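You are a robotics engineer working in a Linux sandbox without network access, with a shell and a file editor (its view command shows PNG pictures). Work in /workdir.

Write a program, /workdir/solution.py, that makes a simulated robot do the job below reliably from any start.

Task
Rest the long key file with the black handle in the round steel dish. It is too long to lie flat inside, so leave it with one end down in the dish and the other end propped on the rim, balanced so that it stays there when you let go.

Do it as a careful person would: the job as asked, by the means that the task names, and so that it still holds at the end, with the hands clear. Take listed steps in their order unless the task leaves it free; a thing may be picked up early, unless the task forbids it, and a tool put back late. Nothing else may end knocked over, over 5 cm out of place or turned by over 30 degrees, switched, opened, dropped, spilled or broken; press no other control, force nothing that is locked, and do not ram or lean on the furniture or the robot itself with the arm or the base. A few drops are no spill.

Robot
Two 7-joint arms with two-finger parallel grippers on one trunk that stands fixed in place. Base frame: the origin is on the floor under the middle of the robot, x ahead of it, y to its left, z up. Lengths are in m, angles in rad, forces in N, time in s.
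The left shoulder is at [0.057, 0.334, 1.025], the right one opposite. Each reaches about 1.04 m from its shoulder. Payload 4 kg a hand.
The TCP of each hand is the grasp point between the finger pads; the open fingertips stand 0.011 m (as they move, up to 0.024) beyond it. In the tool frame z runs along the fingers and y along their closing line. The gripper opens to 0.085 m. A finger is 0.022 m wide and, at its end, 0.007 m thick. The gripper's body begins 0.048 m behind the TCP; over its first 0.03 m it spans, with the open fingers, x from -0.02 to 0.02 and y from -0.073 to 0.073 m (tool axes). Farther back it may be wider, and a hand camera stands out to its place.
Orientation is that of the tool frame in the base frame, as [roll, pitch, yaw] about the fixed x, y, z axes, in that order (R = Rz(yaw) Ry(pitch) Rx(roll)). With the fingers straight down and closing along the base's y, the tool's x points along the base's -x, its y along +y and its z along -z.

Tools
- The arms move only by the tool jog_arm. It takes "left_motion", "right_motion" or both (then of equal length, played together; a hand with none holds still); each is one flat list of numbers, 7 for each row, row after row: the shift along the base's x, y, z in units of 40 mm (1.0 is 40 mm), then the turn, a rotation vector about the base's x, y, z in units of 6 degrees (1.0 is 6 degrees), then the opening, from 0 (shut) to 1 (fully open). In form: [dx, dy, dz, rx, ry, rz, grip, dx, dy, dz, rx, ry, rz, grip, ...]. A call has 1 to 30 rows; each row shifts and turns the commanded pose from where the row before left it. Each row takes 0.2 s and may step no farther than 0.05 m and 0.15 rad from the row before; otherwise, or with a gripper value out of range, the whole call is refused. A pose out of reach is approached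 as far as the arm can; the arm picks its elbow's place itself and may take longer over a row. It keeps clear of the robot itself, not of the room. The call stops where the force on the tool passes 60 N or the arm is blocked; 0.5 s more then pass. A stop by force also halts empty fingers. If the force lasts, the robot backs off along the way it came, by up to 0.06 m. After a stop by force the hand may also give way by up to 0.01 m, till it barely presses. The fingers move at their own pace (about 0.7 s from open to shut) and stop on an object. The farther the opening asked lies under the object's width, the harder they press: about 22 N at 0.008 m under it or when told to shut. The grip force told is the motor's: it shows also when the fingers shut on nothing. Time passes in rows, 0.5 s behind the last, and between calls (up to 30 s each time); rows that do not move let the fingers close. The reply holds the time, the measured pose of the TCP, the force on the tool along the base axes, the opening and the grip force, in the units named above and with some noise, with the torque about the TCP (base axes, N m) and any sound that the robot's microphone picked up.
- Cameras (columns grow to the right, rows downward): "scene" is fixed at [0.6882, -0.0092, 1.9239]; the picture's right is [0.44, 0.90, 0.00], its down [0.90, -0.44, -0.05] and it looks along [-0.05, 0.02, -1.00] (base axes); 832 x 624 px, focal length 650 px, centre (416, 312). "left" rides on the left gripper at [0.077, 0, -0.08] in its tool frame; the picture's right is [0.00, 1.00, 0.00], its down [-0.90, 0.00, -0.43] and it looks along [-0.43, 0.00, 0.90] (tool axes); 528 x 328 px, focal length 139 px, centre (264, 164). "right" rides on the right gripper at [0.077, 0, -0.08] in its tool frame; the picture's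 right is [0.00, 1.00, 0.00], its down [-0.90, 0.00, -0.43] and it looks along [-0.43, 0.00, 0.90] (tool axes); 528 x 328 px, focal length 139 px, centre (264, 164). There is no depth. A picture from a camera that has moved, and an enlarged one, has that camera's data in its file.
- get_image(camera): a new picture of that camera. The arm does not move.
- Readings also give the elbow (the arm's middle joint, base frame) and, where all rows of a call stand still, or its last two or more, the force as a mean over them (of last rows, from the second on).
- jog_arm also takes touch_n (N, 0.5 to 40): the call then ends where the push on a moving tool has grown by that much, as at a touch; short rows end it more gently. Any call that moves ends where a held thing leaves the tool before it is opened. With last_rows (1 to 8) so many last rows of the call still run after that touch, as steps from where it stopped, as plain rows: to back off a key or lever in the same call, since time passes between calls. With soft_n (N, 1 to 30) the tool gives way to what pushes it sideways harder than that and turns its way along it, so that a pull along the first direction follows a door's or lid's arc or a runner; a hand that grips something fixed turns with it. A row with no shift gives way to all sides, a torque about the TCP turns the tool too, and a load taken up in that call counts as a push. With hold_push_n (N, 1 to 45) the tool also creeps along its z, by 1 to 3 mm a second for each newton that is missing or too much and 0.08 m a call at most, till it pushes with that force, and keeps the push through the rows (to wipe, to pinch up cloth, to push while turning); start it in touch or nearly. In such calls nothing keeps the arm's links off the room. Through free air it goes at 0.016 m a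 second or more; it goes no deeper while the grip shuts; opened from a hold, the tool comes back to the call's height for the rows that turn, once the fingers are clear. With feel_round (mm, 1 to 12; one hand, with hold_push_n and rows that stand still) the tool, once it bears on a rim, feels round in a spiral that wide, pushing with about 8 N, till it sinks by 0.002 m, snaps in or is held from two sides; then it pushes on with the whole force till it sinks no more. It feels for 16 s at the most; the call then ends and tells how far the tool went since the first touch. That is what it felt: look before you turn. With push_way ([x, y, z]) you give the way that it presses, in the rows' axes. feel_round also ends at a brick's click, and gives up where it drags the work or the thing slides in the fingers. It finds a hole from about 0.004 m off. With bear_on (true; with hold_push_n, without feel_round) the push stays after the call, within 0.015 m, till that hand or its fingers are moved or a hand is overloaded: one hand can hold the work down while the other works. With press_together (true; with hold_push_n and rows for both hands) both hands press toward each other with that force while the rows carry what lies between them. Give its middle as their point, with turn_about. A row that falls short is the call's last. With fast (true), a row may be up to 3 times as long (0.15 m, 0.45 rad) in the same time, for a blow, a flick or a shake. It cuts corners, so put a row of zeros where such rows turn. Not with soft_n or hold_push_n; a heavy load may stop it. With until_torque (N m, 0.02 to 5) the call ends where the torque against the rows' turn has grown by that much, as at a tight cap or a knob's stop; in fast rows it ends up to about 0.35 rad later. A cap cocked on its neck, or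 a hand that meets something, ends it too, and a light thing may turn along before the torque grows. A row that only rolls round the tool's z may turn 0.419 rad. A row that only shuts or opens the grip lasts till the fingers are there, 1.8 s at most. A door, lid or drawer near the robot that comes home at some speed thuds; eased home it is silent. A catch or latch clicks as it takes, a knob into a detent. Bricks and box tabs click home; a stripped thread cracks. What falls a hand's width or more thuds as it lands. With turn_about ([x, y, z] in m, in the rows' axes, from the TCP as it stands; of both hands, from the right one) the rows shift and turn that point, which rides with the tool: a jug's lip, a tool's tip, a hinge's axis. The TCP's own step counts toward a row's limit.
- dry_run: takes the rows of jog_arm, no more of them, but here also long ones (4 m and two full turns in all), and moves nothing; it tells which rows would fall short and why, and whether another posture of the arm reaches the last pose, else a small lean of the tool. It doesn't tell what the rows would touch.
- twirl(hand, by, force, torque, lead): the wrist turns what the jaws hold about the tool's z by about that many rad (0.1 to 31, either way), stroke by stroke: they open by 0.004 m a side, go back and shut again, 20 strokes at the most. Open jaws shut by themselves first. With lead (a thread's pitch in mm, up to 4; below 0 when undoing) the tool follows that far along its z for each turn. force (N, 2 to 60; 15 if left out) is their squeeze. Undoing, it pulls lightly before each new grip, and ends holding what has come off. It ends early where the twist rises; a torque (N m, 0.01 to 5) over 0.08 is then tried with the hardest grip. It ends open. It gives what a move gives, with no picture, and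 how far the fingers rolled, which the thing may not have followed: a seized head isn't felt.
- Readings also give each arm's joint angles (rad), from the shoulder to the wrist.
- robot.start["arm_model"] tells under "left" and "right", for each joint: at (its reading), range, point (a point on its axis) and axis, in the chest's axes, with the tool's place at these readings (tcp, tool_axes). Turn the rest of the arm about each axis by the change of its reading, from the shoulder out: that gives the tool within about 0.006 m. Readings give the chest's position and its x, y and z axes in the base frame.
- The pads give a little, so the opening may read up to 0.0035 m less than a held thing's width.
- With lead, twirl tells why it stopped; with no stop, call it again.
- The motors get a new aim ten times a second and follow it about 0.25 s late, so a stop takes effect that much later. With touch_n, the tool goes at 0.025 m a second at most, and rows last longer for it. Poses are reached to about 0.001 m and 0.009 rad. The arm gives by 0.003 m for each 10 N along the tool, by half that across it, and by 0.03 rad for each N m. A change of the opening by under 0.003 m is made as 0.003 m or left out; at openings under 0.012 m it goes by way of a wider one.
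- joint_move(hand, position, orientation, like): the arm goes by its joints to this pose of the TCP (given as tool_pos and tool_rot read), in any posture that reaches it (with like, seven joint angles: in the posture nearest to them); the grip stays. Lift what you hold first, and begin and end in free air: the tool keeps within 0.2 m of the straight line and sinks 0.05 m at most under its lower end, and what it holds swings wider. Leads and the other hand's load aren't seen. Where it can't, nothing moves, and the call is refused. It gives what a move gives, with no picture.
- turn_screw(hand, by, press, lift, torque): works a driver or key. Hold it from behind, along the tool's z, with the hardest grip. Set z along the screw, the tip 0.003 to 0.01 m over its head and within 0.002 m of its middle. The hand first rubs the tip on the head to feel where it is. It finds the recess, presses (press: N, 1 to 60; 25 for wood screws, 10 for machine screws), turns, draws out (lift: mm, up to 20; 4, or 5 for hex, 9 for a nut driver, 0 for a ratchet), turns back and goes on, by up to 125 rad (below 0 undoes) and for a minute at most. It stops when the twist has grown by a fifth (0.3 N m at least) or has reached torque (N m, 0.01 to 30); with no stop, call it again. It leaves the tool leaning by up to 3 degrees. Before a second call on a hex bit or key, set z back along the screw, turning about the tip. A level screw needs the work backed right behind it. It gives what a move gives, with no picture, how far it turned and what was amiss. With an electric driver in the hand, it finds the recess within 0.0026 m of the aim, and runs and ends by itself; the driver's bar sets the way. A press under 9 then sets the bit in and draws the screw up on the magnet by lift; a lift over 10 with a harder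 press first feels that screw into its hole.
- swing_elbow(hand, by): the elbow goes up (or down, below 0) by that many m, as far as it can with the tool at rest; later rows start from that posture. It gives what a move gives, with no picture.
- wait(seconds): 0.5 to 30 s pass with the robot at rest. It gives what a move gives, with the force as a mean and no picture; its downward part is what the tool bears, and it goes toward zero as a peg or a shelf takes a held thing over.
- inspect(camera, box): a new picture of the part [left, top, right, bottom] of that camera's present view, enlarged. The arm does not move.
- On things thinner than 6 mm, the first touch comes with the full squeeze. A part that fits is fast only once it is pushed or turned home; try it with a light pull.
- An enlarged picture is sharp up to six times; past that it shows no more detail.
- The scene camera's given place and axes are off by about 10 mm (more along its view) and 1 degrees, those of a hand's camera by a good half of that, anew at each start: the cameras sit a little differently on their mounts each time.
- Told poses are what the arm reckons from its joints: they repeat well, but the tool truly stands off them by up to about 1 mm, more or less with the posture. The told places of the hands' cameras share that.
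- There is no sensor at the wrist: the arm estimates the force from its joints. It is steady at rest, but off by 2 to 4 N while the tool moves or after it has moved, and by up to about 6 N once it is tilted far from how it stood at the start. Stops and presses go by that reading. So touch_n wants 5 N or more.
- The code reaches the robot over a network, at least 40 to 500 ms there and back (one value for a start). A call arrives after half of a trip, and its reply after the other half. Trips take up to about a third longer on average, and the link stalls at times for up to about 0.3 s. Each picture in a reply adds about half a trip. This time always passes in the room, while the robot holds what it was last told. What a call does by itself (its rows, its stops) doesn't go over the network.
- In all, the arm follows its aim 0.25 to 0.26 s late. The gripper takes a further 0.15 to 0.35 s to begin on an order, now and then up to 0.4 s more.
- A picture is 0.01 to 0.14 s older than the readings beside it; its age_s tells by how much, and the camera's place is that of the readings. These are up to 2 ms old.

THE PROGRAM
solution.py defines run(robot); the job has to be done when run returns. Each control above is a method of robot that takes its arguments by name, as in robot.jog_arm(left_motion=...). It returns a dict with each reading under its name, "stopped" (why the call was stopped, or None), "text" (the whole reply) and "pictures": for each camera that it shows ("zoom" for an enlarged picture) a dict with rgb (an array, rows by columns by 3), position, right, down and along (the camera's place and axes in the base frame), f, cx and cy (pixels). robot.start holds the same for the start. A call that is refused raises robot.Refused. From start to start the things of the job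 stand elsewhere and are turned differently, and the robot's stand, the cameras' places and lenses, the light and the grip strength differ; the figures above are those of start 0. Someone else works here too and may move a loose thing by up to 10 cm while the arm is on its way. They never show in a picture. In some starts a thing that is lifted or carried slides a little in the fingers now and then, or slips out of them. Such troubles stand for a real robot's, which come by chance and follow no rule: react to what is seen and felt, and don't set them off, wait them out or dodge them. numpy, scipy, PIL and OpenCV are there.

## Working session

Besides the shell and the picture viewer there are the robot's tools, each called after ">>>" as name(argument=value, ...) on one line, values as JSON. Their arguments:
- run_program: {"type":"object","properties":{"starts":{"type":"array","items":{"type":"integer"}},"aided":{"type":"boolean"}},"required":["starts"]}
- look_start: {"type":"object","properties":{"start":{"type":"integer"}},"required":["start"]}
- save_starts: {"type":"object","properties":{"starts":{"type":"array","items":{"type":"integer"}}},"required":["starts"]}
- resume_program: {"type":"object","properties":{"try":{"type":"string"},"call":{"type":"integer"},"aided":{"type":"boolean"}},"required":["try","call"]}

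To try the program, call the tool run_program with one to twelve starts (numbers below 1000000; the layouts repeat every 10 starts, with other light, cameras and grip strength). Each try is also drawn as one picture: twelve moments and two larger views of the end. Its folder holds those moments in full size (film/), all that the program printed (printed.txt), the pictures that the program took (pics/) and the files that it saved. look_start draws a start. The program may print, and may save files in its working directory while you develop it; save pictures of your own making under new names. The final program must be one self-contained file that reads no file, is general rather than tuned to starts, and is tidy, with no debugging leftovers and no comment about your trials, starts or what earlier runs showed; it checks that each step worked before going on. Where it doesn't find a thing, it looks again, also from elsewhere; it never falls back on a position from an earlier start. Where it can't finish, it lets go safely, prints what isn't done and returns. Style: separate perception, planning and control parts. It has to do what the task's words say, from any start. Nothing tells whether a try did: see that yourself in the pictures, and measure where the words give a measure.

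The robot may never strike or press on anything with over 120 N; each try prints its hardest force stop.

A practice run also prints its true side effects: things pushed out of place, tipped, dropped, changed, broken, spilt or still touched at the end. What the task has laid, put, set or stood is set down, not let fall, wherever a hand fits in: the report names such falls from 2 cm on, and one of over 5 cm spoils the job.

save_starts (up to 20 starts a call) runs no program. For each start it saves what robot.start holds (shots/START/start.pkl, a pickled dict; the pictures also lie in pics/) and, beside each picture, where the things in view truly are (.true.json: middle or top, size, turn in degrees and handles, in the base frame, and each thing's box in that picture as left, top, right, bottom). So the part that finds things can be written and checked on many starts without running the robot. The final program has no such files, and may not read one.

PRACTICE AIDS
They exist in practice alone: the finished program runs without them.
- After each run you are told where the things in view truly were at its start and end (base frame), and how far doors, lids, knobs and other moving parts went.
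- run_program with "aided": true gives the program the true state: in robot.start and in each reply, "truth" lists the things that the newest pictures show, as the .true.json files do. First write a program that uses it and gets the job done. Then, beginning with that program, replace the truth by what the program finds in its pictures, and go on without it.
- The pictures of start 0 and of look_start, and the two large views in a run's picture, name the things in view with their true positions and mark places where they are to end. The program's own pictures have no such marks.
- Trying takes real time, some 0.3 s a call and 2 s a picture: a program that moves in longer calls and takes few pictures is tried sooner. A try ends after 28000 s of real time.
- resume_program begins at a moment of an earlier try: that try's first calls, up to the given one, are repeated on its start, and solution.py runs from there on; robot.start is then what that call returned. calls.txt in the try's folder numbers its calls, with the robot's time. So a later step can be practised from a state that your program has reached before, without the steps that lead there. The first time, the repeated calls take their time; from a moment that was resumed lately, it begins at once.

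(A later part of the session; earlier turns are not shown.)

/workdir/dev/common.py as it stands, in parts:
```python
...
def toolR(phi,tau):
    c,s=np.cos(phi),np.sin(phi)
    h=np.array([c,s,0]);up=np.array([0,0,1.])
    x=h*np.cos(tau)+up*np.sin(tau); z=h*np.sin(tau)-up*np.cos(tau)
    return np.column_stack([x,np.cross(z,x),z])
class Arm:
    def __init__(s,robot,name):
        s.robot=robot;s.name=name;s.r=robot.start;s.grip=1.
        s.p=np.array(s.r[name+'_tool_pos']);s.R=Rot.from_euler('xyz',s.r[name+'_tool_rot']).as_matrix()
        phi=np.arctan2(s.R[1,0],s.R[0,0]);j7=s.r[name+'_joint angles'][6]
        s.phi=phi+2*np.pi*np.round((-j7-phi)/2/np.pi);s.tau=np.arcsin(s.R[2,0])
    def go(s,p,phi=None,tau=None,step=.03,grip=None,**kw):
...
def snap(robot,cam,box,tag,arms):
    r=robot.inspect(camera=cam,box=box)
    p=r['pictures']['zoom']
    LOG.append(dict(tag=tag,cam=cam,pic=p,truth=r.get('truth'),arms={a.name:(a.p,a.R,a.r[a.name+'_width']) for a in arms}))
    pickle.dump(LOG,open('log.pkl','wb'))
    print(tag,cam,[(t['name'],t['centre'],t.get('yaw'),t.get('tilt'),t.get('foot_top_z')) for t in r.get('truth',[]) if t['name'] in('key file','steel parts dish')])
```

```bash
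cd /workdir; cat runs/003_start3/printed.txt | cut -c1-260 | head -70; cat > dev/sheet.py <<'EOF'
import pickle,sys,cv2,numpy as np
L=pickle.load(open(sys.argv[1]+'/log.pkl','rb'))
ims=[]
for i,e in enumerate(L):
    im=cv2.resize(e['pic']['rgb'][:,:,::-1],(528,328)).copy()
    cv2.putText(im,f"{i} {e['tag']}",(5,20),0,.6,(0,255,255),2);ims.append(im)
for k in range(0,len(ims),12):
    s=ims[k:k+12]
    while len(s)%3:s.append(np.zeros_like(s[0]))
    cv2.imwrite(f'tmp/s{k//12}.png',np.vstack([np.hstack(s[i:i+3]) for i in range(0,len(s),3)]))
print(len(ims))
EOF
python3 dev/sheet.py runs/003_start3
```

```text
right t 4.4 err mm [  5.9 233.7  -2.9] deg [ 2.8000e-01  7.0000e-02 -1.0829e+02] None w 0.0852 0.0 F [0.6, 1.8, -2.1] [-0.35, 0.08, 0.03] q [-0.674, 0.846, -2.206, 1.543, 0.75, 2.051, 3.063] [0.294, -0.5369, 1.3071]
left t 14.0 err mm [-0.   0.2  1.3] deg [0.06 0.23 0.14] None w 0.0852 0.1 F [-0.6, -0.5, -0.6] [-0.16, -0.19, -0.17] q [0.529, 0.956, 0.909, 0.559, -0.468, 1.89, -1.887] [0.3629, 0.1619, 1.2632]
hover15 left [('key file', [0.63, 0.253, 0.857], 107.0, 0, [0.85, 0.865]), ('steel parts dish', [0.672, -0.127, 0.871], 110.0, 0, [0.85, 0.892])]
hover15 left [('key file', [0.63, 0.253, 0.857], 107.0, 0, [0.85, 0.865]), ('steel parts dish', [0.672, -0.127, 0.871], 110.0, 0, [0.85, 0.892])]
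hover15 left [('key file', [0.63, 0.253, 0.857], 107.0, 0, [0.85, 0.865]), ('steel parts dish', [0.672, -0.127, 0.871], 110.0, 0, [0.85, 0.892])]
left t 15.6 err mm [-0.2  0.3  0.5] deg [-0.2  -0.27 -0.08] None w 0.0852 0.0 F [-0.1, -0.5, -0.3] [-0.08, -0.09, 0.01] q [0.625, 0.986, 0.941, 0.841, -0.492, 1.639, -1.838] [0.352, 0.1299, 1.2529]
hover7 left [('key file', [0.63, 0.253, 0.857], 107.0, 0, [0.85, 0.865]), ('steel parts dish', [0.672, -0.127, 0.871], 110.0, 0, [0.85, 0.892])]
hover7 left [('key file', [0.63, 0.253, 0.857], 107.0, 0, [0.85, 0.865]), ('steel parts dish', [0.672, -0.127, 0.871], 110.0, 0, [0.85, 0.892])]
hover7 left [('key file', [0.63, 0.253, 0.857], 107.0, 0, [0.85, 0.865]), ('steel parts dish', [0.672, -0.127, 0.871], 110.0, 0, [0.85, 0.892])]
left t 17.3 err mm [ 0.  -0.3 -0.4] deg [-0.08  0.3  -0.  ] None w 0.0344 0.0 F [-1.3, -0.9, -0.3] [0.18, -0.34, -0.06] q [0.618, 0.993, 0.939, 0.824, -0.49, 1.653, -1.84] [0.3541, 0.1299, 1.2501]
left t 20.7 err mm [-0.3  0.2 -0.3] deg [ 0.2  -0.43 -0.1 ] None w 0.0344 0.1 F [-1.2, -0.3, 0.2] [0.03, -0.17, -0.06] q [0.656, 1.047, 0.915, 0.972, -0.508, 1.471, -1.833] [0.356, 0.112, 1.2309]
down left [('key file', [0.63, 0.253, 0.857], 107.0, 0, [0.85, 0.865]), ('steel parts dish', [0.672, -0.127, 0.871], 110.0, 0, [0.85, 0.892])]
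down left [('key file', [0.63, 0.253, 0.857], 107.0, 0, [0.85, 0.865]), ('steel parts dish', [0.672, -0.127, 0.871], 110.0, 0, [0.85, 0.892])]
left t 22.2 err mm [0.1 0.2 0.5] deg [-0.03  0.32  0.4 ] None w 0.018 32.8 F [-2.0, -1.6, 1.3] [-0.01, -0.27, -0.15] q [0.642, 1.054, 0.909, 0.949, -0.511, 1.496, -1.84] [0.3601, 0.1159, 1.228]
shut left [('key file', [0.63, 0.253, 0.858], 107.0, 0, [0.85, 0.865]), ('steel parts dish', [0.672, -0.127, 0.871], 110.0, 0, [0.85, 0.892])]
shut left [('key file', [0.63, 0.253, 0.858], 107.0, 0, [0.85, 0.865]), ('steel parts dish', [0.672, -0.127, 0.871], 110.0, 0, [0.85, 0.892])]
left t 24.1 err mm [-0.4  0.  -0.2] deg [-0.1  -0.24 -0.08] None w 0.018 33.4 F [-0.8, -1.6, -2.5] [0.18, -0.19, -0.25] q [0.62, 0.981, 0.918, 0.843, -0.473, 1.634, -1.845] [0.352, 0.1319, 1.2539]
t: 27.7
left_tool_pos: [0.6435, 0.2064, 0.9486]
left_tool_rot: [3.138, -0.259, 1.867]
left_wrist_force: [-0.7, -1.5, -2.7]
left_mean force: [-0.71, -1.53, -2.62]
left_torque: [0.19, -0.18, -0.24]
left_width: 0.018
left_grip_force: 33.3
left_joint angles: [0.621, 0.983, 0.918, 0.843, -0.473, 1.632, -1.845]
left_elbow: [0.352, 0.131, 1.2539]
right_tool_pos: [0.3555, -0.2658, 1.1473]
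right_tool_rot: [-3.14, -0.002, -1.892]
right_wrist_force: [0.0, 0.8, -1.5]
right_mean force: [0.0, 0.79, -1.44]
right_torque: [-0.19, 0.01, -0.06]
right_width: 0.0852
right_grip_force: 0.1
right_joint angles: [-0.672, 0.843, -2.203, 1.541, 0.749, 2.051, 3.063]
right_elbow: [0.294, -0.536, 1.3081]
chest position: [0.0001, 0.0, 1.0249]
chest axes: [[1.0, 0.0, 0.0], [0.0, 1.0, 0.0], [0.0, 0.0, 1.0]]
lifted left [('key file', [0.63, 0.252, 0.927], 107.0, 1, [0.918, 0.935]), ('steel parts dish', [0.672, -0.127, 0.871], 110.0, 0, [0.85, 0.892])]
lifted left [('key file', [0.63, 0.252, 0.927], 107.0, 1, [0.918, 0.935]), ('steel parts dish', [0.672, -0.127, 0.871], 110.0, 0, [0.85, 0.892])]
left t 32.9 err mm [ 0.1 -0.7  0.2] deg [-0.03 -0.51  0.36] None w 0.018 32.5 F [0.2, 0.9, -2.6] [-0.18, 0.04, -0.24] q [0.75, 0.817, 0.243, 1.044, -0.253, 0.773, 0.141] [0.2891, 0.124, 1.3118]
above left [('key file', [0.713, -0.156, 0.951], -37.0, 15, [0.914, 0.988]), ('steel parts dish', [0.672, -0.127, 0.871], 110.0, 0, [0.85, 0.892])]
above left [('key file', [0.714, -0.156, 0.951], -37.0, 15, [0.914, 0.988]), ('steel parts dish', [0.672, -0.127, 0.871], 110.0, 0, [0.85, 0.892])]
above scene [('key file', [0.714, -0.156, 0.951], -36.0, 15, [0.914, 0.988]), ('steel parts dish', [0.672, -0.127, 0.871], 110.0, 0, [0.85, 0.892])]
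left t 36.3 err mm [-0.1 -0.1  5.1] deg [ 0.1   0.18 -0.28] stopped in row 6 (left hand): the force on the tool changed by as much as was asked; the commanded pose now lies on the row's line, as far along as the tool got w 0.018 32.6 F [0.9, -0.5, 0.9] [0.17, 
low left [('key file', [0.713, -0.156, 0.899], -37.0, 14, [0.864, 0.935]), ('steel parts dish', [0.672, -0.127, 0.871], 110.0, 0, [0.85, 0.892])]
low left [('key file', [0.713, -0.156, 0.899], -37.0, 14, [0.864, 0.935]), ('steel parts dish', [0.672, -0.127, 0.871], 110.0, 0, [0.85, 0.892])]
left t 38.9 err mm [ 0.5 -0.5 11.7] deg [ 0.19  0.12 -0.22] stopped in row 8 (left hand): the force on the tool changed by as much as was asked; the commanded pose now lies on the row's line, as far along as the tool got w 0.018 33.0 F [1.5, 0.0, 1.4] [0.12, 0
touch left [('key file', [0.714, -0.156, 0.896], -37.0, 13, [0.864, 0.928]), ('steel parts dish', [0.672, -0.127, 0.871], 110.0, 0, [0.85, 0.892])]
touch left [('key file', [0.714, -0.157, 0.896], -37.0, 13, [0.864, 0.928]), ('steel parts dish', [0.672, -0.127, 0.871], 110.0, 0, [0.85, 0.892])]
left t 40.4 err mm [ 0.  -0.1  0.2] deg [-0.32  0.28  0.29] None w 0.034 0.0 F [2.0, -0.2, 1.2] [0.06, 0.4, -0.06] q [0.733, 0.867, 0.209, 1.11, -0.269, 0.661, 0.164] [0.3029, 0.1193, 1.2958]
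open left [('key file', [0.714, -0.157, 0.89], -37.0, 10, [0.864, 0.917]), ('steel parts dish', [0.672, -0.127, 0.871], 110.0, 0, [0.85, 0.892])]
left t 42.9 err mm [-0.5  0.9  0.5] deg [-0.04 -0.35 -0.22] None w 0.034 0.0 F [-1.3, -0.8, -2.5] [-0.11, -0.32, 0.14] q [0.74, 0.803, 0.229, 1.011, -0.236, 0.819, 0.138] [0.2881, 0.1298, 1.3158]
left t 44.2 err mm [-0.3 -0.1 -0.3] deg [0.19 0.12 0.3 ] None w 0.0852 0.0 F [-0.7, -0.8, -1.8] [0.13, -0.35, -0.06] q [0.742, 0.808, 0.234, 0.997, -0.234, 0.838, 0.124] [0.289, 0.1279, 1.314]
after7 left [('key file', [0.714, -0.157, 0.89], -37.0, 10, [0.864, 0.917]), ('steel parts dish', [0.672, -0.127, 0.871], 110.0, 0, [0.85, 0.892])]
after7 left [('key file', [0.714, -0.157, 0.89], -37.0, 10, [0.864, 0.917]), ('steel parts dish', [0.672, -0.127, 0.871], 110.0, 0, [0.85, 0.892])]
left t 45.6 err mm [ 0.5  0.  -0.4] deg [ 0.08 -0.02 -0.22] None w 0.0852 0.1 F [0.1, -0.4, -2.9] [0.05, -0.21, -0.09] q [0.726, 0.778, 0.237, 0.799, -0.215, 1.058, 0.101] [0.285, 0.1369, 1.3231]
after15 left [('key file', [0.714, -0.157, 0.89], -37.0, 10, [0.864, 0.917]), ('steel parts dish', [0.672, -0.127, 0.871], 110.0, 0, [0.85, 0.892])]
after15 left [('key file', [0.714, -0.157, 0.89], -37.0, 10, [0.864, 0.917]), ('steel parts dish', [0.672, -0.127, 0.871], 110.0, 0, [0.85, 0.892])]
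left t 48.6 err mm [-1.4 -0.4  1. ] deg [ 0.09 -0.23  0.17] None w 0.0852 0.1 F [0.3, -1.4, 0.0] [0.16, -0.02, -0.1] q [0.89, 0.41, 0.442, 1.189, -0.169, 1.574, -0.485] [0.172, 0.201, 1.4091]
Traceback (most recent call last):
  File "solution.py", line 78, in run
    Rr.go([.45,-.2,1.1],np.pi/2,np.radians(90))
    ~~~~~^^^^^^^^^^^^^^^^^^^^^^^^^^^^^^^^^^^^^^
  File "solution.py", line 23, in go
    s.r=s.robot.jog_arm(**{s.name+'_motion':[float(v) for r in rows[i:i+30] for v in r]},**kw)
24
```

View /workdir/tmp/s0.png

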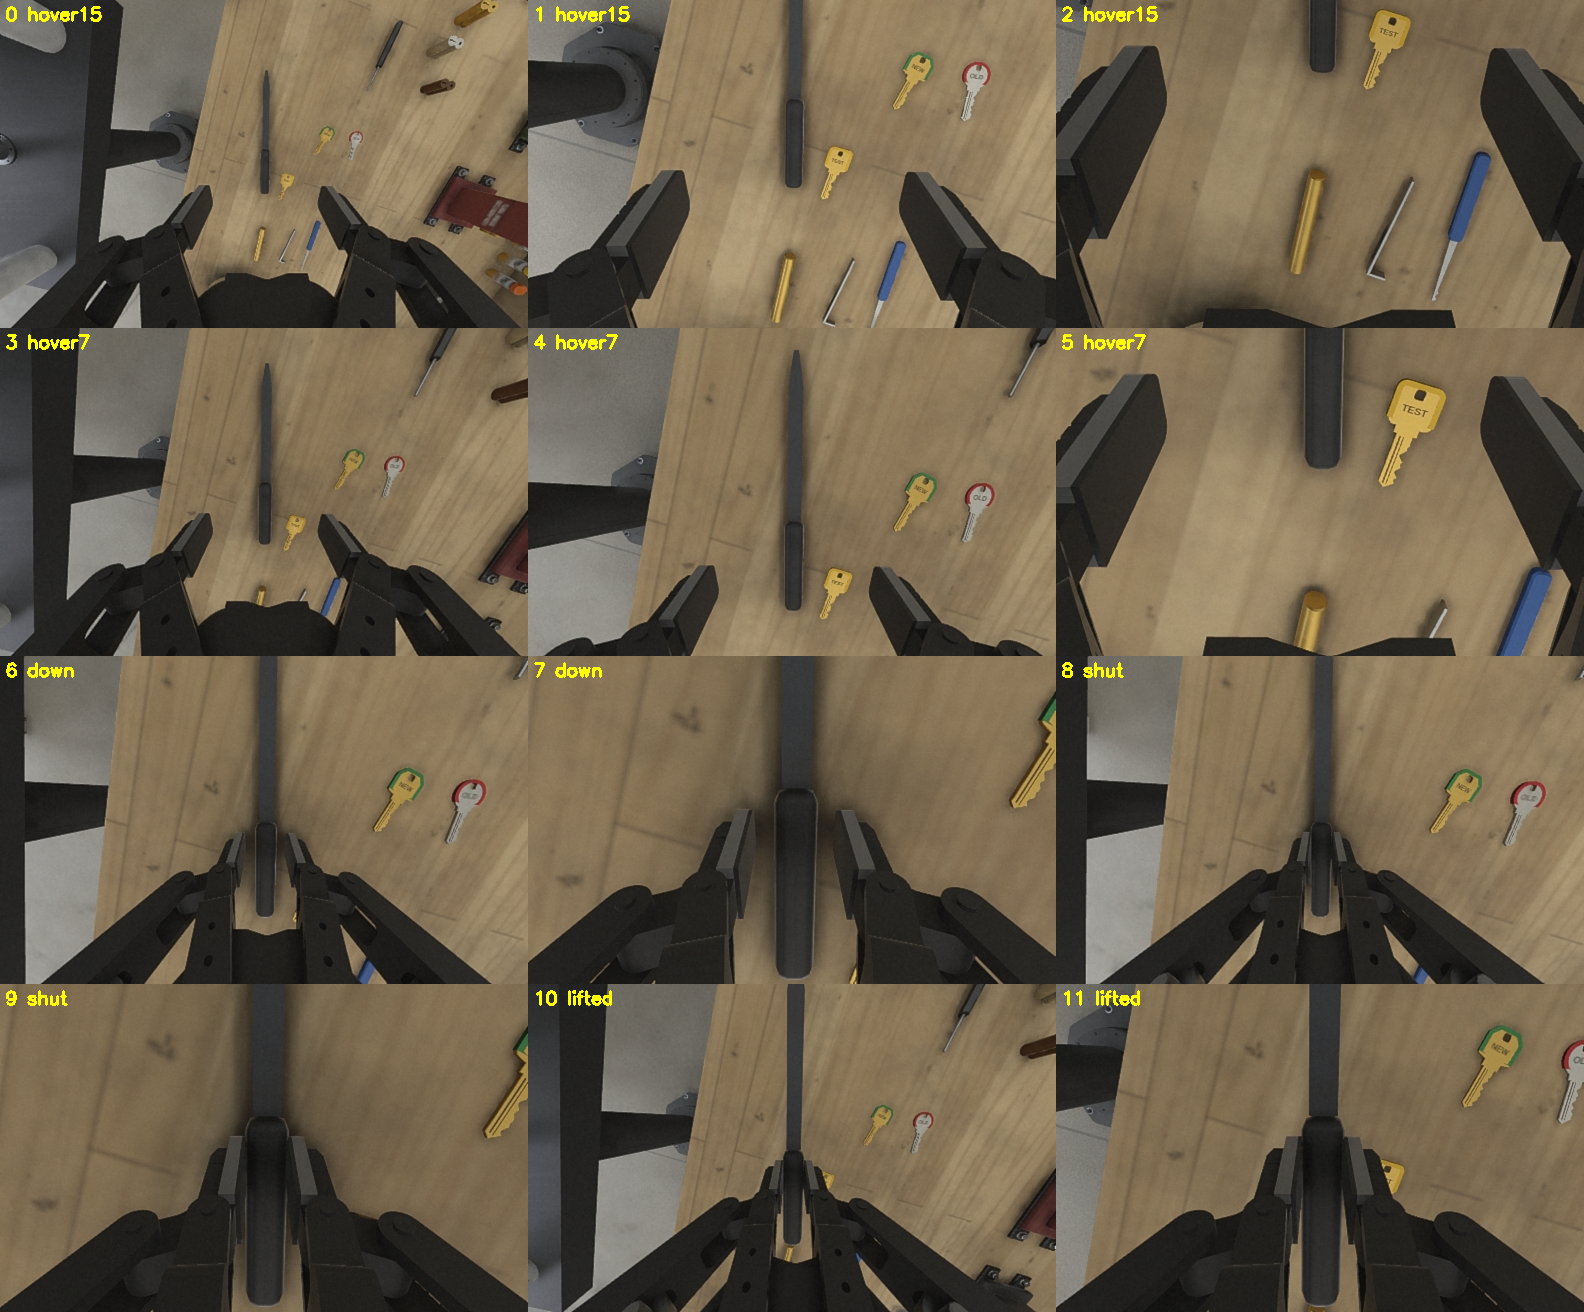

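View /workdir/tmp/s1.png

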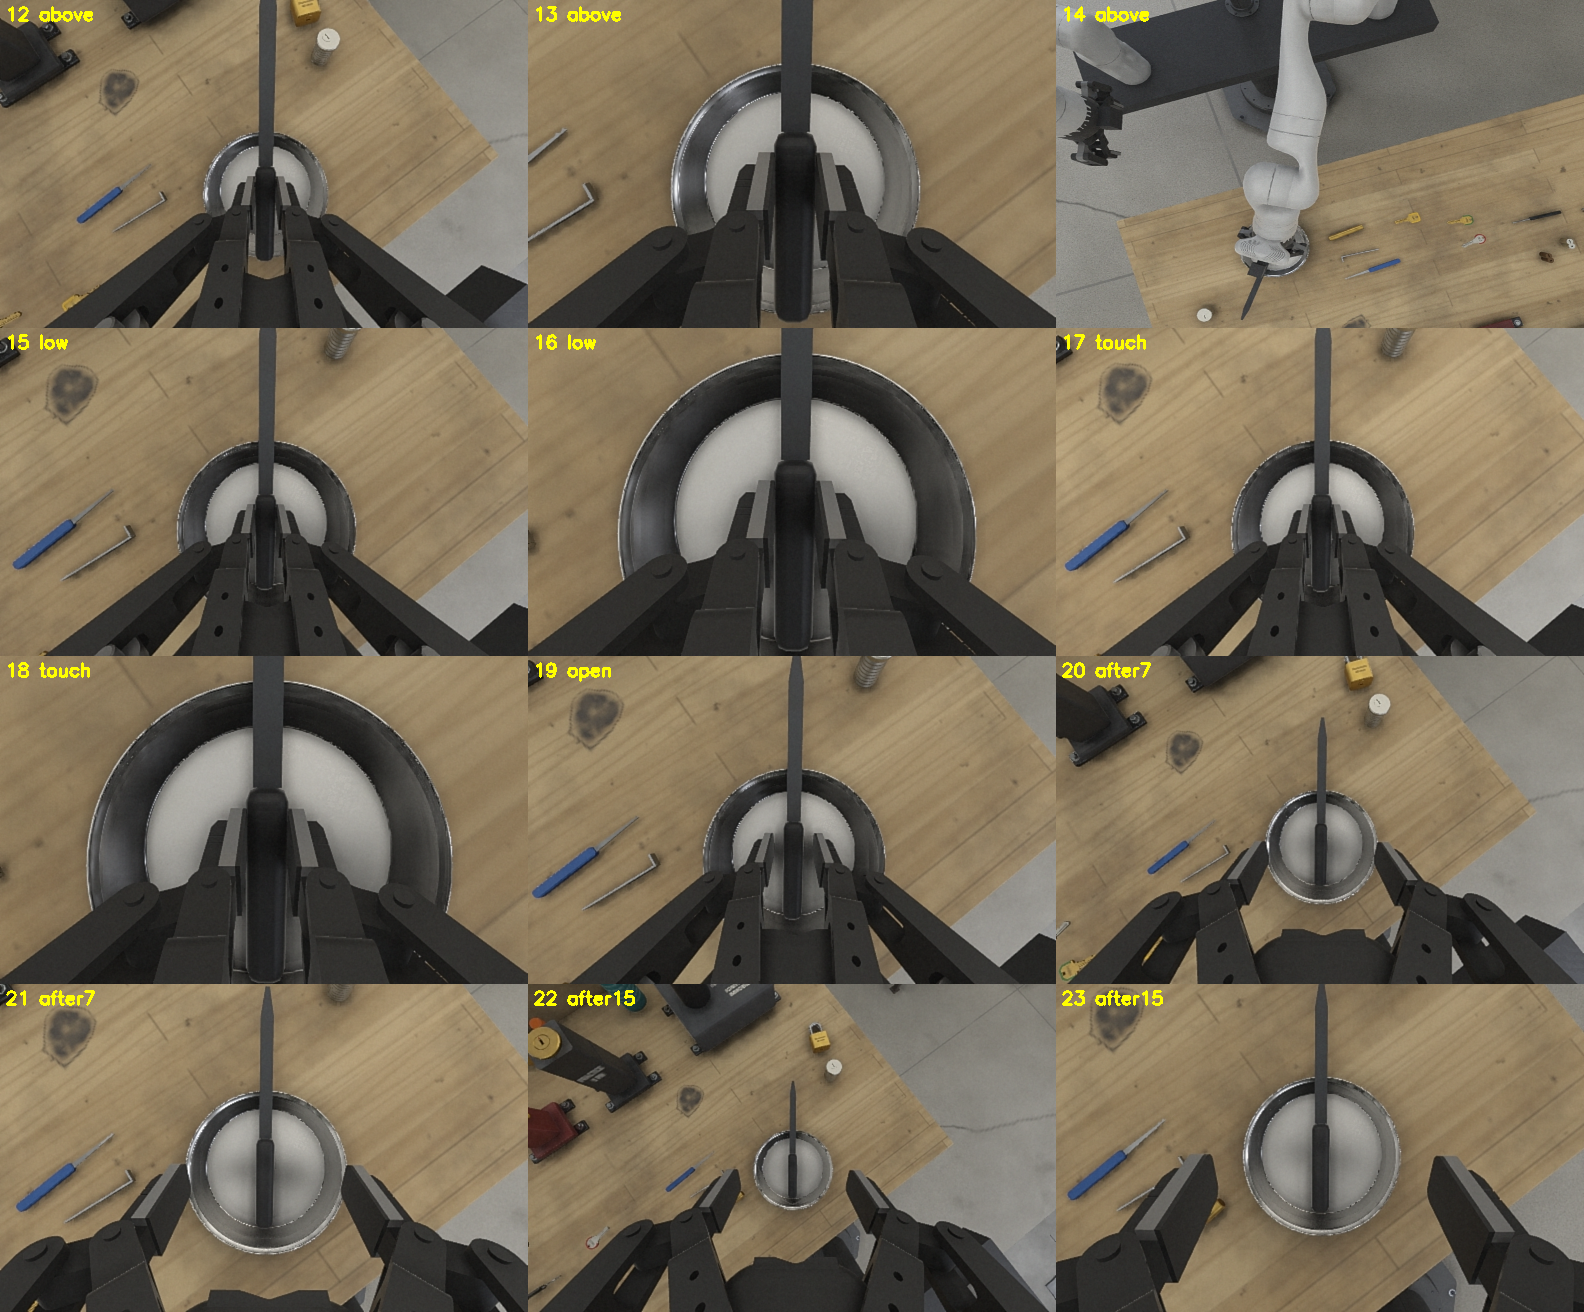

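```bash
cd /workdir; sed -i "s/j7=s.r\[name+'_joint angles'\]\[6\]/j7=s.r[name+'_joint angles'][6]*(1 if name=='left' else -1)/" dev/common.py
cat dev/common.py > solution.py; cat >> solution.py <<'EOF'
def run(robot):
    T={t['name']:t for t in robot.start['truth']}
    f=T['key file'];d=np.array(T['steel parts dish']['centre']);d[2]=.85
    psi=np.radians(f['yaw']);h=np.array([np.cos(psi),np.sin(psi),0]);c=np.array(f['centre']);c[2]=.8575
    L,Rr=Arm(robot,'left'),Arm(robot,'right');A=[L,Rr]
    full=[0,0,528,328];mid=[132,100,396,264];fing=[164,170,364,294];wide=[100,40,428,244]
    cam=robot.start['pictures']['scene']
    def sbox(p):
        q=np.array(p)-cam['position'];u,v=cam['cx']+cam['f']*q@cam['right']/(q@cam['along']),cam['cy']+cam['f']*q@cam['down']/(q@cam['along'])
        return [int(u-130),int(v-97),int(u+130),int(v+98)]
    snap(robot,'scene',sbox(c),'file',A);snap(robot,'scene',sbox(d),'dish',A)
    Rr.go([.35,-.5,1.15],0,0)
    rad=np.radians
    for ph,ta,z in((psi,15,.09),(psi-1.3,0,.1),(psi-.6,40,.1),(psi+.6,25,.1)):
        L.go(c-.0425*h+[0,0,z+.02],ph,rad(ta))
        for b in (wide,fing):snap(robot,'left',b,'file',A)
    L.go([.35,.5,1.15],0,0)
    for ph,ta,z in((0,15,.09),(1.2,10,.12),(.2,45,.08),(-1,10,.09)):
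        Rr.go(d+[0,0,z+.04]-.03*np.array([np.cos(ph),np.sin(ph),0]),ph,rad(ta))
        for b in (mid,fing):snap(robot,'right',b,'dish',A)
    lam=rad(30)
    R=toolR(psi,lam)
    for off in (-.05,-.035,-.022,-.008):
        t=[t for t in robot.get_image(camera='scene')['truth'] if t['name']=='key file']
        if off==-.05:
            if t: c=np.array(t[0]['centre']);psi=rad(t[0]['yaw'])
            c[2]=.8575;h=np.array([np.cos(psi),np.sin(psi),0]);R=toolR(psi,lam)
            tip=c-.0425*h;tip[2]=.853+.011*np.sin(lam)
            tcp=tip-.024*R[:,2]
            Rr.go(tcp+[0,0,.08],psi,lam)
            for b in (wide,fing):snap(robot,'right',b,'file',A)
            Rr.go(Rr.p,grip=.4)
            Rr.go(tcp,step=.01,touch_n=8)
            Rr.go(Rr.p,grip=0)
            F=np.column_stack([h,np.cross([0,0,1],h),[0,0,1]]);butt=c-.1125*h
            rel=F.T@(Rr.p-butt)
            Rr.go(Rr.p+[0,0,.07],step=.015)
            for b in (full,mid):snap(robot,'right',b,'lifted',A)
        psi2=np.arctan2(d[1]+.33,d[0]-.06);pit=np.arctan2(.022,.073-off-.004)+rad(1)
        F2=Rot.from_euler('ZY',[psi2,-pit]).as_matrix();h2=np.array([np.cos(psi2),np.sin(psi2),0])
        butt2=d+off*h2+[0,0,.014+.007]
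        tcp2=butt2+F2@rel
        Rr.go(tcp2+[0,0,.05],psi2,lam+pit,step=.02)
        if off==-.05:
            for b in (full,mid):snap(robot,'right',b,'above',A)
        Rr.go(tcp2+[0,0,.005],step=.01,touch_n=6)
        Rr.go(tcp2+[0,0,-.004],step=.001,touch_n=5)
        snap(robot,'right',full,'touch',A)
        Rr.go(Rr.p,grip=.4)
        robot.wait(seconds=2)
        snap(robot,'right',full,'open',A)
        if off!=-.008: Rr.go(Rr.p,grip=0)
        Rr.go(Rr.p+[0,0,.03],step=.01)
    Rr.go(Rr.p+[0,0,.12],grip=1)
    Rr.go([.45,-.25,1.15],np.pi/2,0)
    L.go([.45,.2,1.1],0,0)
    Rr.go([.45,.0,1.1],np.pi/2,np.radians(90))
    for b in (full,[132,0,396,164]):snap(robot,'right',b,'side',A)
    L.go(L.p,np.pi/2,0,grip=.4)
    snap(robot,'right',[132,0,396,164],'front',A)
EOF
```

```text
(no output)
```

>>> run_program(starts=[9], aided=true)

```text
start 9: the program ran to its end; ended at 138 s after 87 calls; force stops 0; side effects: none; picture: runs/004_start9/film.png
truly, at the start (base frame, m): key file middle [0.723, 0.174, 0.857], turned 42.0 degrees; steel parts dish middle [0.691, -0.142, 0.871], turned -62.0 degrees
truly, at the end (base frame, m): key file middle [0.779, -0.119, 0.907], turned 13.0 degrees; steel parts dish middle [0.691, -0.142, 0.871], turned -62.0 degrees
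truly, parts that move: main bench cells drawer slides from 0 (shut) to 320 (open) mm: 0 at the start, 0 to 0 on the way, 0 at the end; main bench picks drawer slides from 0 (shut) to 320 (open) mm: 0 at the start, 0 to 0 on the way, 0 at the end
 -0.068, -0.066] [0.3089, -0.261, 1.3572]
right t 114.8 err mm [0.1 0.3 8.1] deg [ 0.07 -0.44  0.13] stopped in row 9 (right hand): the force on the tool changed by as much as was asked; the commanded pose now lies on the row's line, as far along as the tool got w 0.018 42.0 F [0.4, -1.5, 2.5] [-0.1, 0.46, 0.27] q [0.293, 0.667, 0.009, 1.738, 0.066, -0.091, -0.065] [0.3111, -0.26, 1.355]
touch right [('key file', [0.787, -0.113, 0.906], 17.0, 16, [0.868, 0.944]), ('steel parts dish', [0.692, -0.142, 0.873], -62.0, 3, [0.848, 0.899])]
right t 116.6 err mm [ 0.3  0.1 -0.7] deg [ 0.18  0.31 -0.44] None w 0.034 0.1 F [1.3, -1.0, 1.0] [-0.13, 0.46, 0.2] q [0.298, 0.668, 0.012, 1.726, 0.059, -0.068, -0.072] [0.3111, -0.259, 1.355]
open right [('key file', [0.779, -0.119, 0.907], 13.0, 19, [0.864, 0.95]), ('steel parts dish', [0.691, -0.142, 0.871], -62.0, 0, [0.85, 0.892])]
right t 121.4 err mm [-0.3 -0.8  0.9] deg [-0.32  0.29  0.08] None w 0.034 0.0 F [1.5, -1.4, 0.7] [-0.22, 0.37, 0.23] q [0.286, 0.616, -0.002, 1.696, 0.068, 0.016, -0.063] [0.2951, -0.2659, 1.3681]
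right t 123.4 err mm [-0.3  0.4 -0.8] deg [ 0.1  -0.25  0.11] None w 0.0853 0.0 F [0.3, -0.5, 0.1] [-0.06, 0.31, 0.1] q [0.253, 0.459, -0.051, 1.538, 0.061, 0.323, -0.045] [0.2411, -0.289, 1.4019]
right t 126.8 err mm [ 0.6 -1.3  0.1] deg [-0.11 -0.26  0.13] None w 0.0853 0.1 F [1.3, 0.5, -0.1] [-0.06, 0.24, -0.06] q [-0.229, 0.246, -0.585, 1.285, 0.138, 1.646, 1.241] [0.1549, -0.359, 1.4341]
left t 129.8 err mm [ 0.3 -0.7 -0.2] deg [ 0.09  0.17 -0.11] None w 0.0853 0.0 F [0.7, 1.6, -1.0] [-0.34, 0.15, -0.19] q [0.579, 0.239, 0.344, 1.419, -0.079, 1.501, -0.236] [0.1489, 0.2791, 1.433]
right t 133.3 err mm [ 0.3  0.  -1.4] deg [0.01 0.39 0.33] None w 0.0853 0.0 F [0.0, -3.1, 1.8] [-0.41, 0.16, -0.23] q [-0.564, 0.846, -0.944, 2.004, -1.361, 0.929, 2.571] [0.3192, -0.5031, 1.307]
side right [('key file', [0.779, -0.119, 0.907], 13.0, 19, [0.864, 0.95]), ('steel parts dish', [0.691, -0.142, 0.871], -62.0, 0, [0.85, 0.892])]
side right [('key file', [0.779, -0.119, 0.907], 13.0, 19, [0.864, 0.95]), ('steel parts dish', [0.691, -0.142, 0.871], -62.0, 0, [0.85, 0.892])]
left t 137.6 err mm [-0.2  0.5  0.1] deg [ 0.23 -0.21 -0.28] None w 0.0343 0.0 F [1.8, 0.9, 1.3] [-0.2, 0.39, -0.19] q [0.777, 0.25, 0.609, 1.433, -0.138, 1.501, -1.74] [0.141, 0.259, 1.4319]
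front right [('key file', [0.779, -0.119, 0.907], 13.0, 19, [0.864, 0.95]), ('steel parts dish', [0.691, -0.142, 0.871], -62.0, 0, [0.85, 0.892])]
```

```bash
cd /workdir; cat runs/004_start9/printed.txt | sed 's/the force on the tool changed.*tool got/TOUCH/' | cut -c1-240 | grep -v "^file\|^dish"; python3 dev/sheet.py runs/004_start9
```

```text
right t 6.8 err mm [-1.5 -0.7  0.2] deg [ 0.09 -0.11 -0.06] None w 0.0853 0.0 F [-0.6, -0.2, 0.0] [-0.01, 0.02, -0.05] q [-0.785, 0.059, -0.265, 1.466, 0.014, 1.616, 0.52] [0.0729, -0.3509, 1.445]
left t 14.9 err mm [-2.1  0.  -0.3] deg [-0.17  0.14 -0.01] None w 0.0853 0.0 F [0.8, 1.0, 0.1] [-0.08, 0.1, -0.04] q [0.525, 0.824, 0.337, 0.909, -0.023, 1.304, -1.037] [0.3308, 0.1791, 1.3089]
left t 18.7 err mm [0.7 0.2 1.5] deg [-0.02  0.01 -0.  ] None w 0.0853 0.1 F [0.5, -0.8, 1.5] [0.02, 0.13, -0.03] q [0.276, 0.963, -0.024, 0.534, 0.019, 1.646, 0.279] [0.3941, 0.241, 1.2649]
left t 22.0 err mm [0.3 1.1 0.1] deg [ 0.08 -0.1   0.11] None w 0.0853 0.1 F [0.8, 1.3, 0.7] [0.0, 0.24, -0.23] q [0.77, 0.574, 0.501, 1.613, 0.218, 0.41, -0.731] [0.2299, 0.1739, 1.376]
left t 25.7 err mm [-0.1 -0.8 -1.7] deg [-0.21 -0.04 -0.04] None w 0.0853 0.1 F [2.6, 2.3, 0.3] [-0.3, 0.36, 0.07] q [0.621, 1.061, 0.682, 0.497, -0.152, 1.698, -1.595] [0.3641, 0.1209, 1.2269]
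left t 30.9 err mm [-1.1 -0.6  1.3] deg [-0.09 -0.4   0.17] None w 0.0853 0.0 F [0.7, 0.8, -0.2] [-0.09, 0.09, -0.09] q [0.159, 0.037, 0.74, 1.494, -0.03, 1.616, 0.574] [0.0799, 0.3342, 1.4451]
right t 35.0 err mm [ 0.4  0.4 -0.2] deg [-0.31  0.27 -0.08] None w 0.0853 0.0 F [0.8, -2.0, 0.1] [0.19, 0.14, 0.09] q [0.122, 0.689, -0.445, 1.176, 0.436, 1.121, -0.595] [0.3239, -0.304, 1.3511]
right t 39.0 err mm [ 0.3 -0.7 -0.4] deg [0.45 0.29 0.36] None w 0.0853 0.0 F [1.1, -0.8, -0.9] [0.17, 0.25, -0.02] q [-0.08, 0.885, -0.775, 0.792, 0.443, 1.496, 0.764] [0.381, -0.3631, 1.2949]
right t 42.7 err mm [-0.4 -0.   0.2] deg [ 0.15  0.4  -0.35] None w 0.0853 0.1 F [1.3, -0.8, -0.7] [-0.08, 0.22, 0.17] q [0.461, 0.447, 0.164, 1.876, 0.51, 0.059, -0.646] [0.226, -0.2539, 1.4039]
right t 46.5 err mm [-0.2  0.5 -0.6] deg [-0.22 -0.03  0.1 ] None w 0.0853 0.1 F [1.4, -0.3, 0.4] [-0.08, 0.22, -0.01] q [0.517, 0.89, 0.314, 0.712, -0.07, 1.52, -1.316] [0.348, -0.1728, 1.2879]
right t 51.6 err mm [-0.2 -0.4  0.7] deg [-0.19 -0.2   0.01] None w 0.0853 0.1 F [0.2, -0.8, 0.0] [0.09, 0.14, 0.13] q [0.553, 0.867, -0.171, 0.939, 0.113, 0.822, 0.049] [0.3349, -0.167, 1.298]
right t 53.7 err mm [-0.2 -0.1 -0.5] deg [-0.12  0.25 -0.07] None w 0.034 0.1 F [0.6, -0.1, -0.3] [0.02, 0.22, 0.1] q [0.55, 0.871, -0.175, 0.932, 0.108, 0.831, 0.052] [0.3369, -0.1669, 1.297]
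right t 57.7 err mm [-0.5  0.4 -0.2] deg [ 0.27 -0.33 -0.13] None w 0.034 0.0 F [0.7, -0.1, 1.1] [-0.14, 0.35, 0.12] q [0.55, 0.937, -0.162, 1.068, 0.119, 0.616, 0.042] [0.352, -0.1579, 1.2751]
right t 59.2 err mm [-0.1  0.   0.5] deg [-0.19  0.33 -0.01] None w 0.018 41.6 F [1.1, -0.3, 0.2] [-0.06, 0.32, 0.11] q [0.552, 0.944, -0.162, 1.045, 0.119, 0.648, 0.044] [0.3529, -0.157, 1.273]
right t 60.9 err mm [ 0.3 -0.1 -0.5] deg [ 0.11 -0.01 -0.07] None w 0.018 41.8 F [0.7, 0.3, -1.6] [-0.09, 0.22, 0.06] q [0.55, 0.874, -0.173, 0.962, 0.108, 0.789, 0.051] [0.3369, -0.167, 1.296]
lifted right [('key file', [0.724, 0.174, 0.928], 42.0, 1, [0.919, 0.936]), ('steel parts dish', [0.691, -0.142, 0.871], -62.0, 0, [0.85, 0.892])]
lifted right [('key file', [0.724, 0.174, 0.928], 42.0, 1, [0.919, 0.937]), ('steel parts dish', [0.691, -0.142, 0.871], -62.0, 0, [0.85, 0.892])]
right t 65.2 err mm [0.1 0.7 0.6] deg [0.14 0.21 0.37] None w 0.018 41.2 F [1.0, -0.2, 0.1] [-0.14, 0.32, 0.09] q [0.251, 0.536, -0.047, 1.724, 0.07, 0.161, -0.051] [0.2692, -0.282, 1.387]
above right [('key file', [0.75, -0.124, 0.945], 17.0, 12, [0.914, 0.975]), ('steel parts dish', [0.691, -0.142, 0.871], -62.0, 0, [0.85, 0.892])]
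above right [('key file', [0.75, -0.124, 0.945], 17.0, 12, [0.914, 0.975]), ('steel parts dish', [0.691, -0.142, 0.871], -62.0, 0, [0.85, 0.892])]
right t 68.5 err mm [ 0.1 -0.3  0.5] deg [ 0.1  -0.28 -0.07] None w 0.018 42.1 F [0.2, -0.3, 0.1] [-0.15, 0.34, 0.16] q [0.286, 0.607, -0.003, 1.784, 0.07, 0.021, -0.068] [0.292, -0.2681, 1.37]
right t 71.2 err mm [ 0.7 -0.4  4.7] deg [-0.43 -0.14 -0.09] stopped in row 10 (right hand): TOUCH w 0.018 42.3 F [0.8, -0.8, 1.6] [-0.12, 0.35, 0.25] q [0.3, 0.616, 0.012, 1.78, 0.07, 0.021, -0.07] [0.2939, -0.2632, 1.3681]
touch right [('key file', [0.75, -0.125, 0.894], 16.0, 12, [0.864, 0.925]), ('steel parts dish', [0.691, -0.142, 0.871], -62.0, 0, [0.85, 0.892])]
right t 73.0 err mm [-0.1 -0.1 -0.2] deg [ 0.05 -0.11 -0.07] None w 0.034 0.0 F [0.4, -0.6, 0.1] [-0.1, 0.28, 0.19] q [0.284, 0.616, -0.003, 1.784, 0.07, 0.016, -0.068] [0.2949, -0.2669, 1.3678]
open right [('key file', [0.75, -0.125, 0.892], 17.0, 10, [0.864, 0.92]), ('steel parts dish', [0.691, -0.142, 0.871], -62.0, 0, [0.85, 0.892])]
right t 77.6 err mm [ 0.1 -0.1  0.4] deg [ 0.08  0.43 -0.15] None w 0.018 42.3 F [0.3, -0.7, 0.3] [-0.03, 0.25, 0.11] q [0.276, 0.616, -0.012, 1.775, 0.072, 0.031, -0.068] [0.2961, -0.2691, 1.3682]
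right t 79.2 err mm [-0.5  0.  -0.1] deg [ 0.06 -0.11  0.45] None w 0.018 41.9 F [0.5, -0.4, -2.1] [-0.16, 0.1, 0.08] q [0.262, 0.565, -0.031, 1.754, 0.077, 0.098, -0.058] [0.2789, -0.277, 1.38]
right t 80.6 err mm [ 0.6 -0.3  0.5] deg [ 0.   -0.09  0.  ] None w 0.018 41.9 F [0.0, 0.0, -0.6] [-0.13, 0.18, 0.04] q [0.271, 0.555, -0.024, 1.703, 0.072, 0.133, -0.063] [0.275, -0.2762, 1.3821]
right t 83.2 err mm [-0.4  0.6 -1.4] deg [-0.03  0.02  0.12] None w 0.018 41.9 F [0.3, -0.7, -0.1] [-0.09, 0.18, 0.19] q [0.286, 0.63, -0.003, 1.756, 0.072, 0.007, -0.068] [0.3, -0.2649, 1.365]
right t 85.7 err mm [-0.   0.1  4.7] deg [-0.03  0.02 -0.51] stopped in row 8 (right hand): TOUCH w 0.018 41.6 F [-0.1, -1.0, 0.4] [-0.05, 0.2, 0.19] q [0.3, 0.637, 0.012, 1.756, 0.065, 0.0, -0.075] [0.3011, -0.2612, 1.363]
touch right [('key file', [0.764, -0.12, 0.895], 16.0, 12, [0.864, 0.925]), ('steel parts dish', [0.691, -0.142, 0.871], -62.0, 0, [0.85, 0.892])]
right t 87.5 err mm [0.1 0.1 0. ] deg [ 0.05 -0.07  0.05] None w 0.034 0.1 F [-0.1, -0.5, 0.4] [-0.03, 0.24, 0.16] q [0.284, 0.637, -0.003, 1.756, 0.072, -0.002, -0.068] [0.3021, -0.2651, 1.363]
open right [('key file', [0.764, -0.12, 0.895], 17.0, 12, [0.864, 0.925]), ('steel parts dish', [0.691, -0.142, 0.871], -62.0, 0, [0.85, 0.892])]
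right t 92.1 err mm [0. 0. 0.] deg [ 0.05 -0.07  0.05] None w 0.018 41.8 F [0.1, -0.5, 0.7] [-0.03, 0.28, 0.17] q [0.284, 0.637, -0.003, 1.756, 0.072, -0.002, -0.068] [0.3021, -0.2651, 1.363]
right t 93.7 err mm [-0.1  0.1  0.5] deg [ 0.05 -0.07  0.05] None w 0.018 41.7 F [0.6, -0.6, -1.5] [-0.14, 0.23, 0.11] q [0.278, 0.585, -0.016, 1.728, 0.072, 0.079, -0.065] [0.2848, -0.272, 1.3759]
right t 95.3 err mm [ 0.1 -0.  -0.6] deg [-0.1   0.28  0.12] None w 0.018 42.1 F [0.6, -0.6, -1.2] [-0.1, 0.1, 0.21] q [0.276, 0.574, -0.017, 1.688, 0.072, 0.106, -0.065] [0.2808, -0.273, 1.3783]
right t 97.9 err mm [-0.5 -0.  -0.2] deg [-0.19 -0.16  0.09] None w 0.018 41.7 F [1.0, -0.4, -0.3] [-0.23, 0.27, 0.23] q [0.295, 0.646, 0.009, 1.742, 0.07, -0.026, -0.068] [0.3039, -0.261, 1.3611]
right t 100.3 err mm [-0.3 -0.2  4.7] deg [0.1  0.17 0.05] stopped in row 8 (right hand): TOUCH w 0.018 42.0 F [0.1, -0.7, 1.0] [-0.05, 0.33, 0.33] q [0.283, 0.654, -0.005, 1.74, 0.072, -0.028, -0.068] [0.3069, -0.2639, 1.3589]
touch right [('key file', [0.775, -0.117, 0.898], 17.0, 14, [0.864, 0.931]), ('steel parts dish', [0.691, -0.142, 0.871], -62.0, 0, [0.85, 0.892])]
right t 102.1 err mm [ 0.  -0.2 -0.1] deg [0.1  0.17 0.05] None w 0.034 0.0 F [0.6, -0.7, 0.5] [-0.06, 0.34, 0.32] q [0.281, 0.654, -0.005, 1.74, 0.072, -0.028, -0.068] [0.3069, -0.2639, 1.3589]
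open right [('key file', [0.775, -0.117, 0.898], 17.0, 13, [0.864, 0.931]), ('steel parts dish', [0.691, -0.142, 0.871], -62.0, 0, [0.85, 0.892])]
right t 106.6 err mm [ 0.9  0.1 -0.2] deg [ 0.02 -0.28  0.08] None w 0.018 42.5 F [0.6, -0.4, 0.2] [-0.11, 0.28, 0.23] q [0.29, 0.654, 0.003, 1.745, 0.07, -0.044, -0.068] [0.307, -0.262, 1.3581]
right t 108.2 err mm [-0.2  0.4  0.3] deg [ 0.09  0.22 -0.46] None w 0.018 41.5 F [-0.5, -0.3, -2.0] [-0.13, 0.01, 0.04] q [0.291, 0.604, 0.002, 1.709, 0.063, 0.052, -0.072] [0.2901, -0.2658, 1.371]
right t 109.7 err mm [ 0.1  0.1 -0.2] deg [-0.2  -0.22  0.15] None w 0.018 41.4 F [-0.3, -1.7, -0.5] [-0.07, 0.12, 0.24] q [0.29, 0.59, -0.002, 1.689, 0.07, 0.04, -0.065] [0.286, -0.2683, 1.374]
right t 112.2 err mm [-0.1  0.1  1.7] deg [-0.05 -0.05  0.13] None w 0.018 42.3 F [0.2, -1.5, 3.7] [-0.1, 0.43, 0.29] q [0.291, 0.661, 0.005, 1.728, 0.066, -0.068, -0.066] [0.3089, -0.261, 1.3572]
right t 114.8 err mm [0.1 0.3 8.1] deg [ 0.07 -0.44  0.13] stopped in row 9 (right hand): TOUCH w 0.018 42.0 F [0.4, -1.5, 2.5] [-0.1, 0.46, 0.27] q [0.293, 0.667, 0.009, 1.738, 0.066, -0.091, -0.065] [0.3111, -0.26, 1.355]
touch right [('key file', [0.787, -0.113, 0.906], 17.0, 16, [0.868, 0.944]), ('steel parts dish', [0.692, -0.142, 0.873], -62.0, 3, [0.848, 0.899])]
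right t 116.6 err mm [ 0.3  0.1 -0.7] deg [ 0.18  0.31 -0.44] None w 0.034 0.1 F [1.3, -1.0, 1.0] [-0.13, 0.46, 0.2] q [0.298, 0.668, 0.012, 1.726, 0.059, -0.068, -0.072] [0.3111, -0.259, 1.355]
open right [('key file', [0.779, -0.119, 0.907], 13.0, 19, [0.864, 0.95]), ('steel parts dish', [0.691, -0.142, 0.871], -62.0, 0, [0.85, 0.892])]
right t 121.4 err mm [-0.3 -0.8  0.9] deg [-0.32  0.29  0.08] None w 0.034 0.0 F [1.5, -1.4, 0.7] [-0.22, 0.37, 0.23] q [0.286, 0.616, -0.002, 1.696, 0.068, 0.016, -0.063] [0.2951, -0.2659, 1.3681]
right t 123.4 err mm [-0.3  0.4 -0.8] deg [ 0.1  -0.25  0.11] None w 0.0853 0.0 F [0.3, -0.5, 0.1] [-0.06, 0.31, 0.1] q [0.253, 0.459, -0.051, 1.538, 0.061, 0.323, -0.045] [0.2411, -0.289, 1.4019]
right t 126.8 err mm [ 0.6 -1.3  0.1] deg [-0.11 -0.26  0.13] None w 0.0853 0.1 F [1.3, 0.5, -0.1] [-0.06, 0.24, -0.06] q [-0.229, 0.246, -0.585, 1.285, 0.138, 1.646, 1.241] [0.1549, -0.359, 1.4341]
left t 129.8 err mm [ 0.3 -0.7 -0.2] deg [ 0.09  0.17 -0.11] None w 0.0853 0.0 F [0.7, 1.6, -1.0] [-0.34, 0.15, -0.19] q [0.579, 0.239, 0.344, 1.419, -0.079, 1.501, -0.236] [0.1489, 0.2791, 1.433]
right t 133.3 err mm [ 0.3  0.  -1.4] deg [0.01 0.39 0.33] None w 0.0853 0.0 F [0.0, -3.1, 1.8] [-0.41, 0.16, -0.23] q [-0.564, 0.846, -0.944, 2.004, -1.361, 0.929, 2.571] [0.3192, -0.5031, 1.307]
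side right [('key file', [0.779, -0.119, 0.907], 13.0, 19, [0.864, 0.95]), ('steel parts dish', [0.691, -0.142, 0.871], -62.0, 0, [0.85, 0.892])]
side right [('key file', [0.779, -0.119, 0.907], 13.0, 19, [0.864, 0.95]), ('steel parts dish', [0.691, -0.142, 0.871], -62.0, 0, [0.85, 0.892])]
left t 137.6 err mm [-0.2  0.5  0.1] deg [ 0.23 -0.21 -0.28] None w 0.0343 0.0 F [1.8, 0.9, 1.3] [-0.2, 0.39, -0.19] q [0.777, 0.25, 0.609, 1.433, -0.138, 1.501, -1.74] [0.141, 0.259, 1.4319]
front right [('key file', [0.779, -0.119, 0.907], 13.0, 19, [0.864, 0.95]), ('steel parts dish', [0.691, -0.142, 0.871], -62.0, 0, [0.85, 0.892])]
35
```

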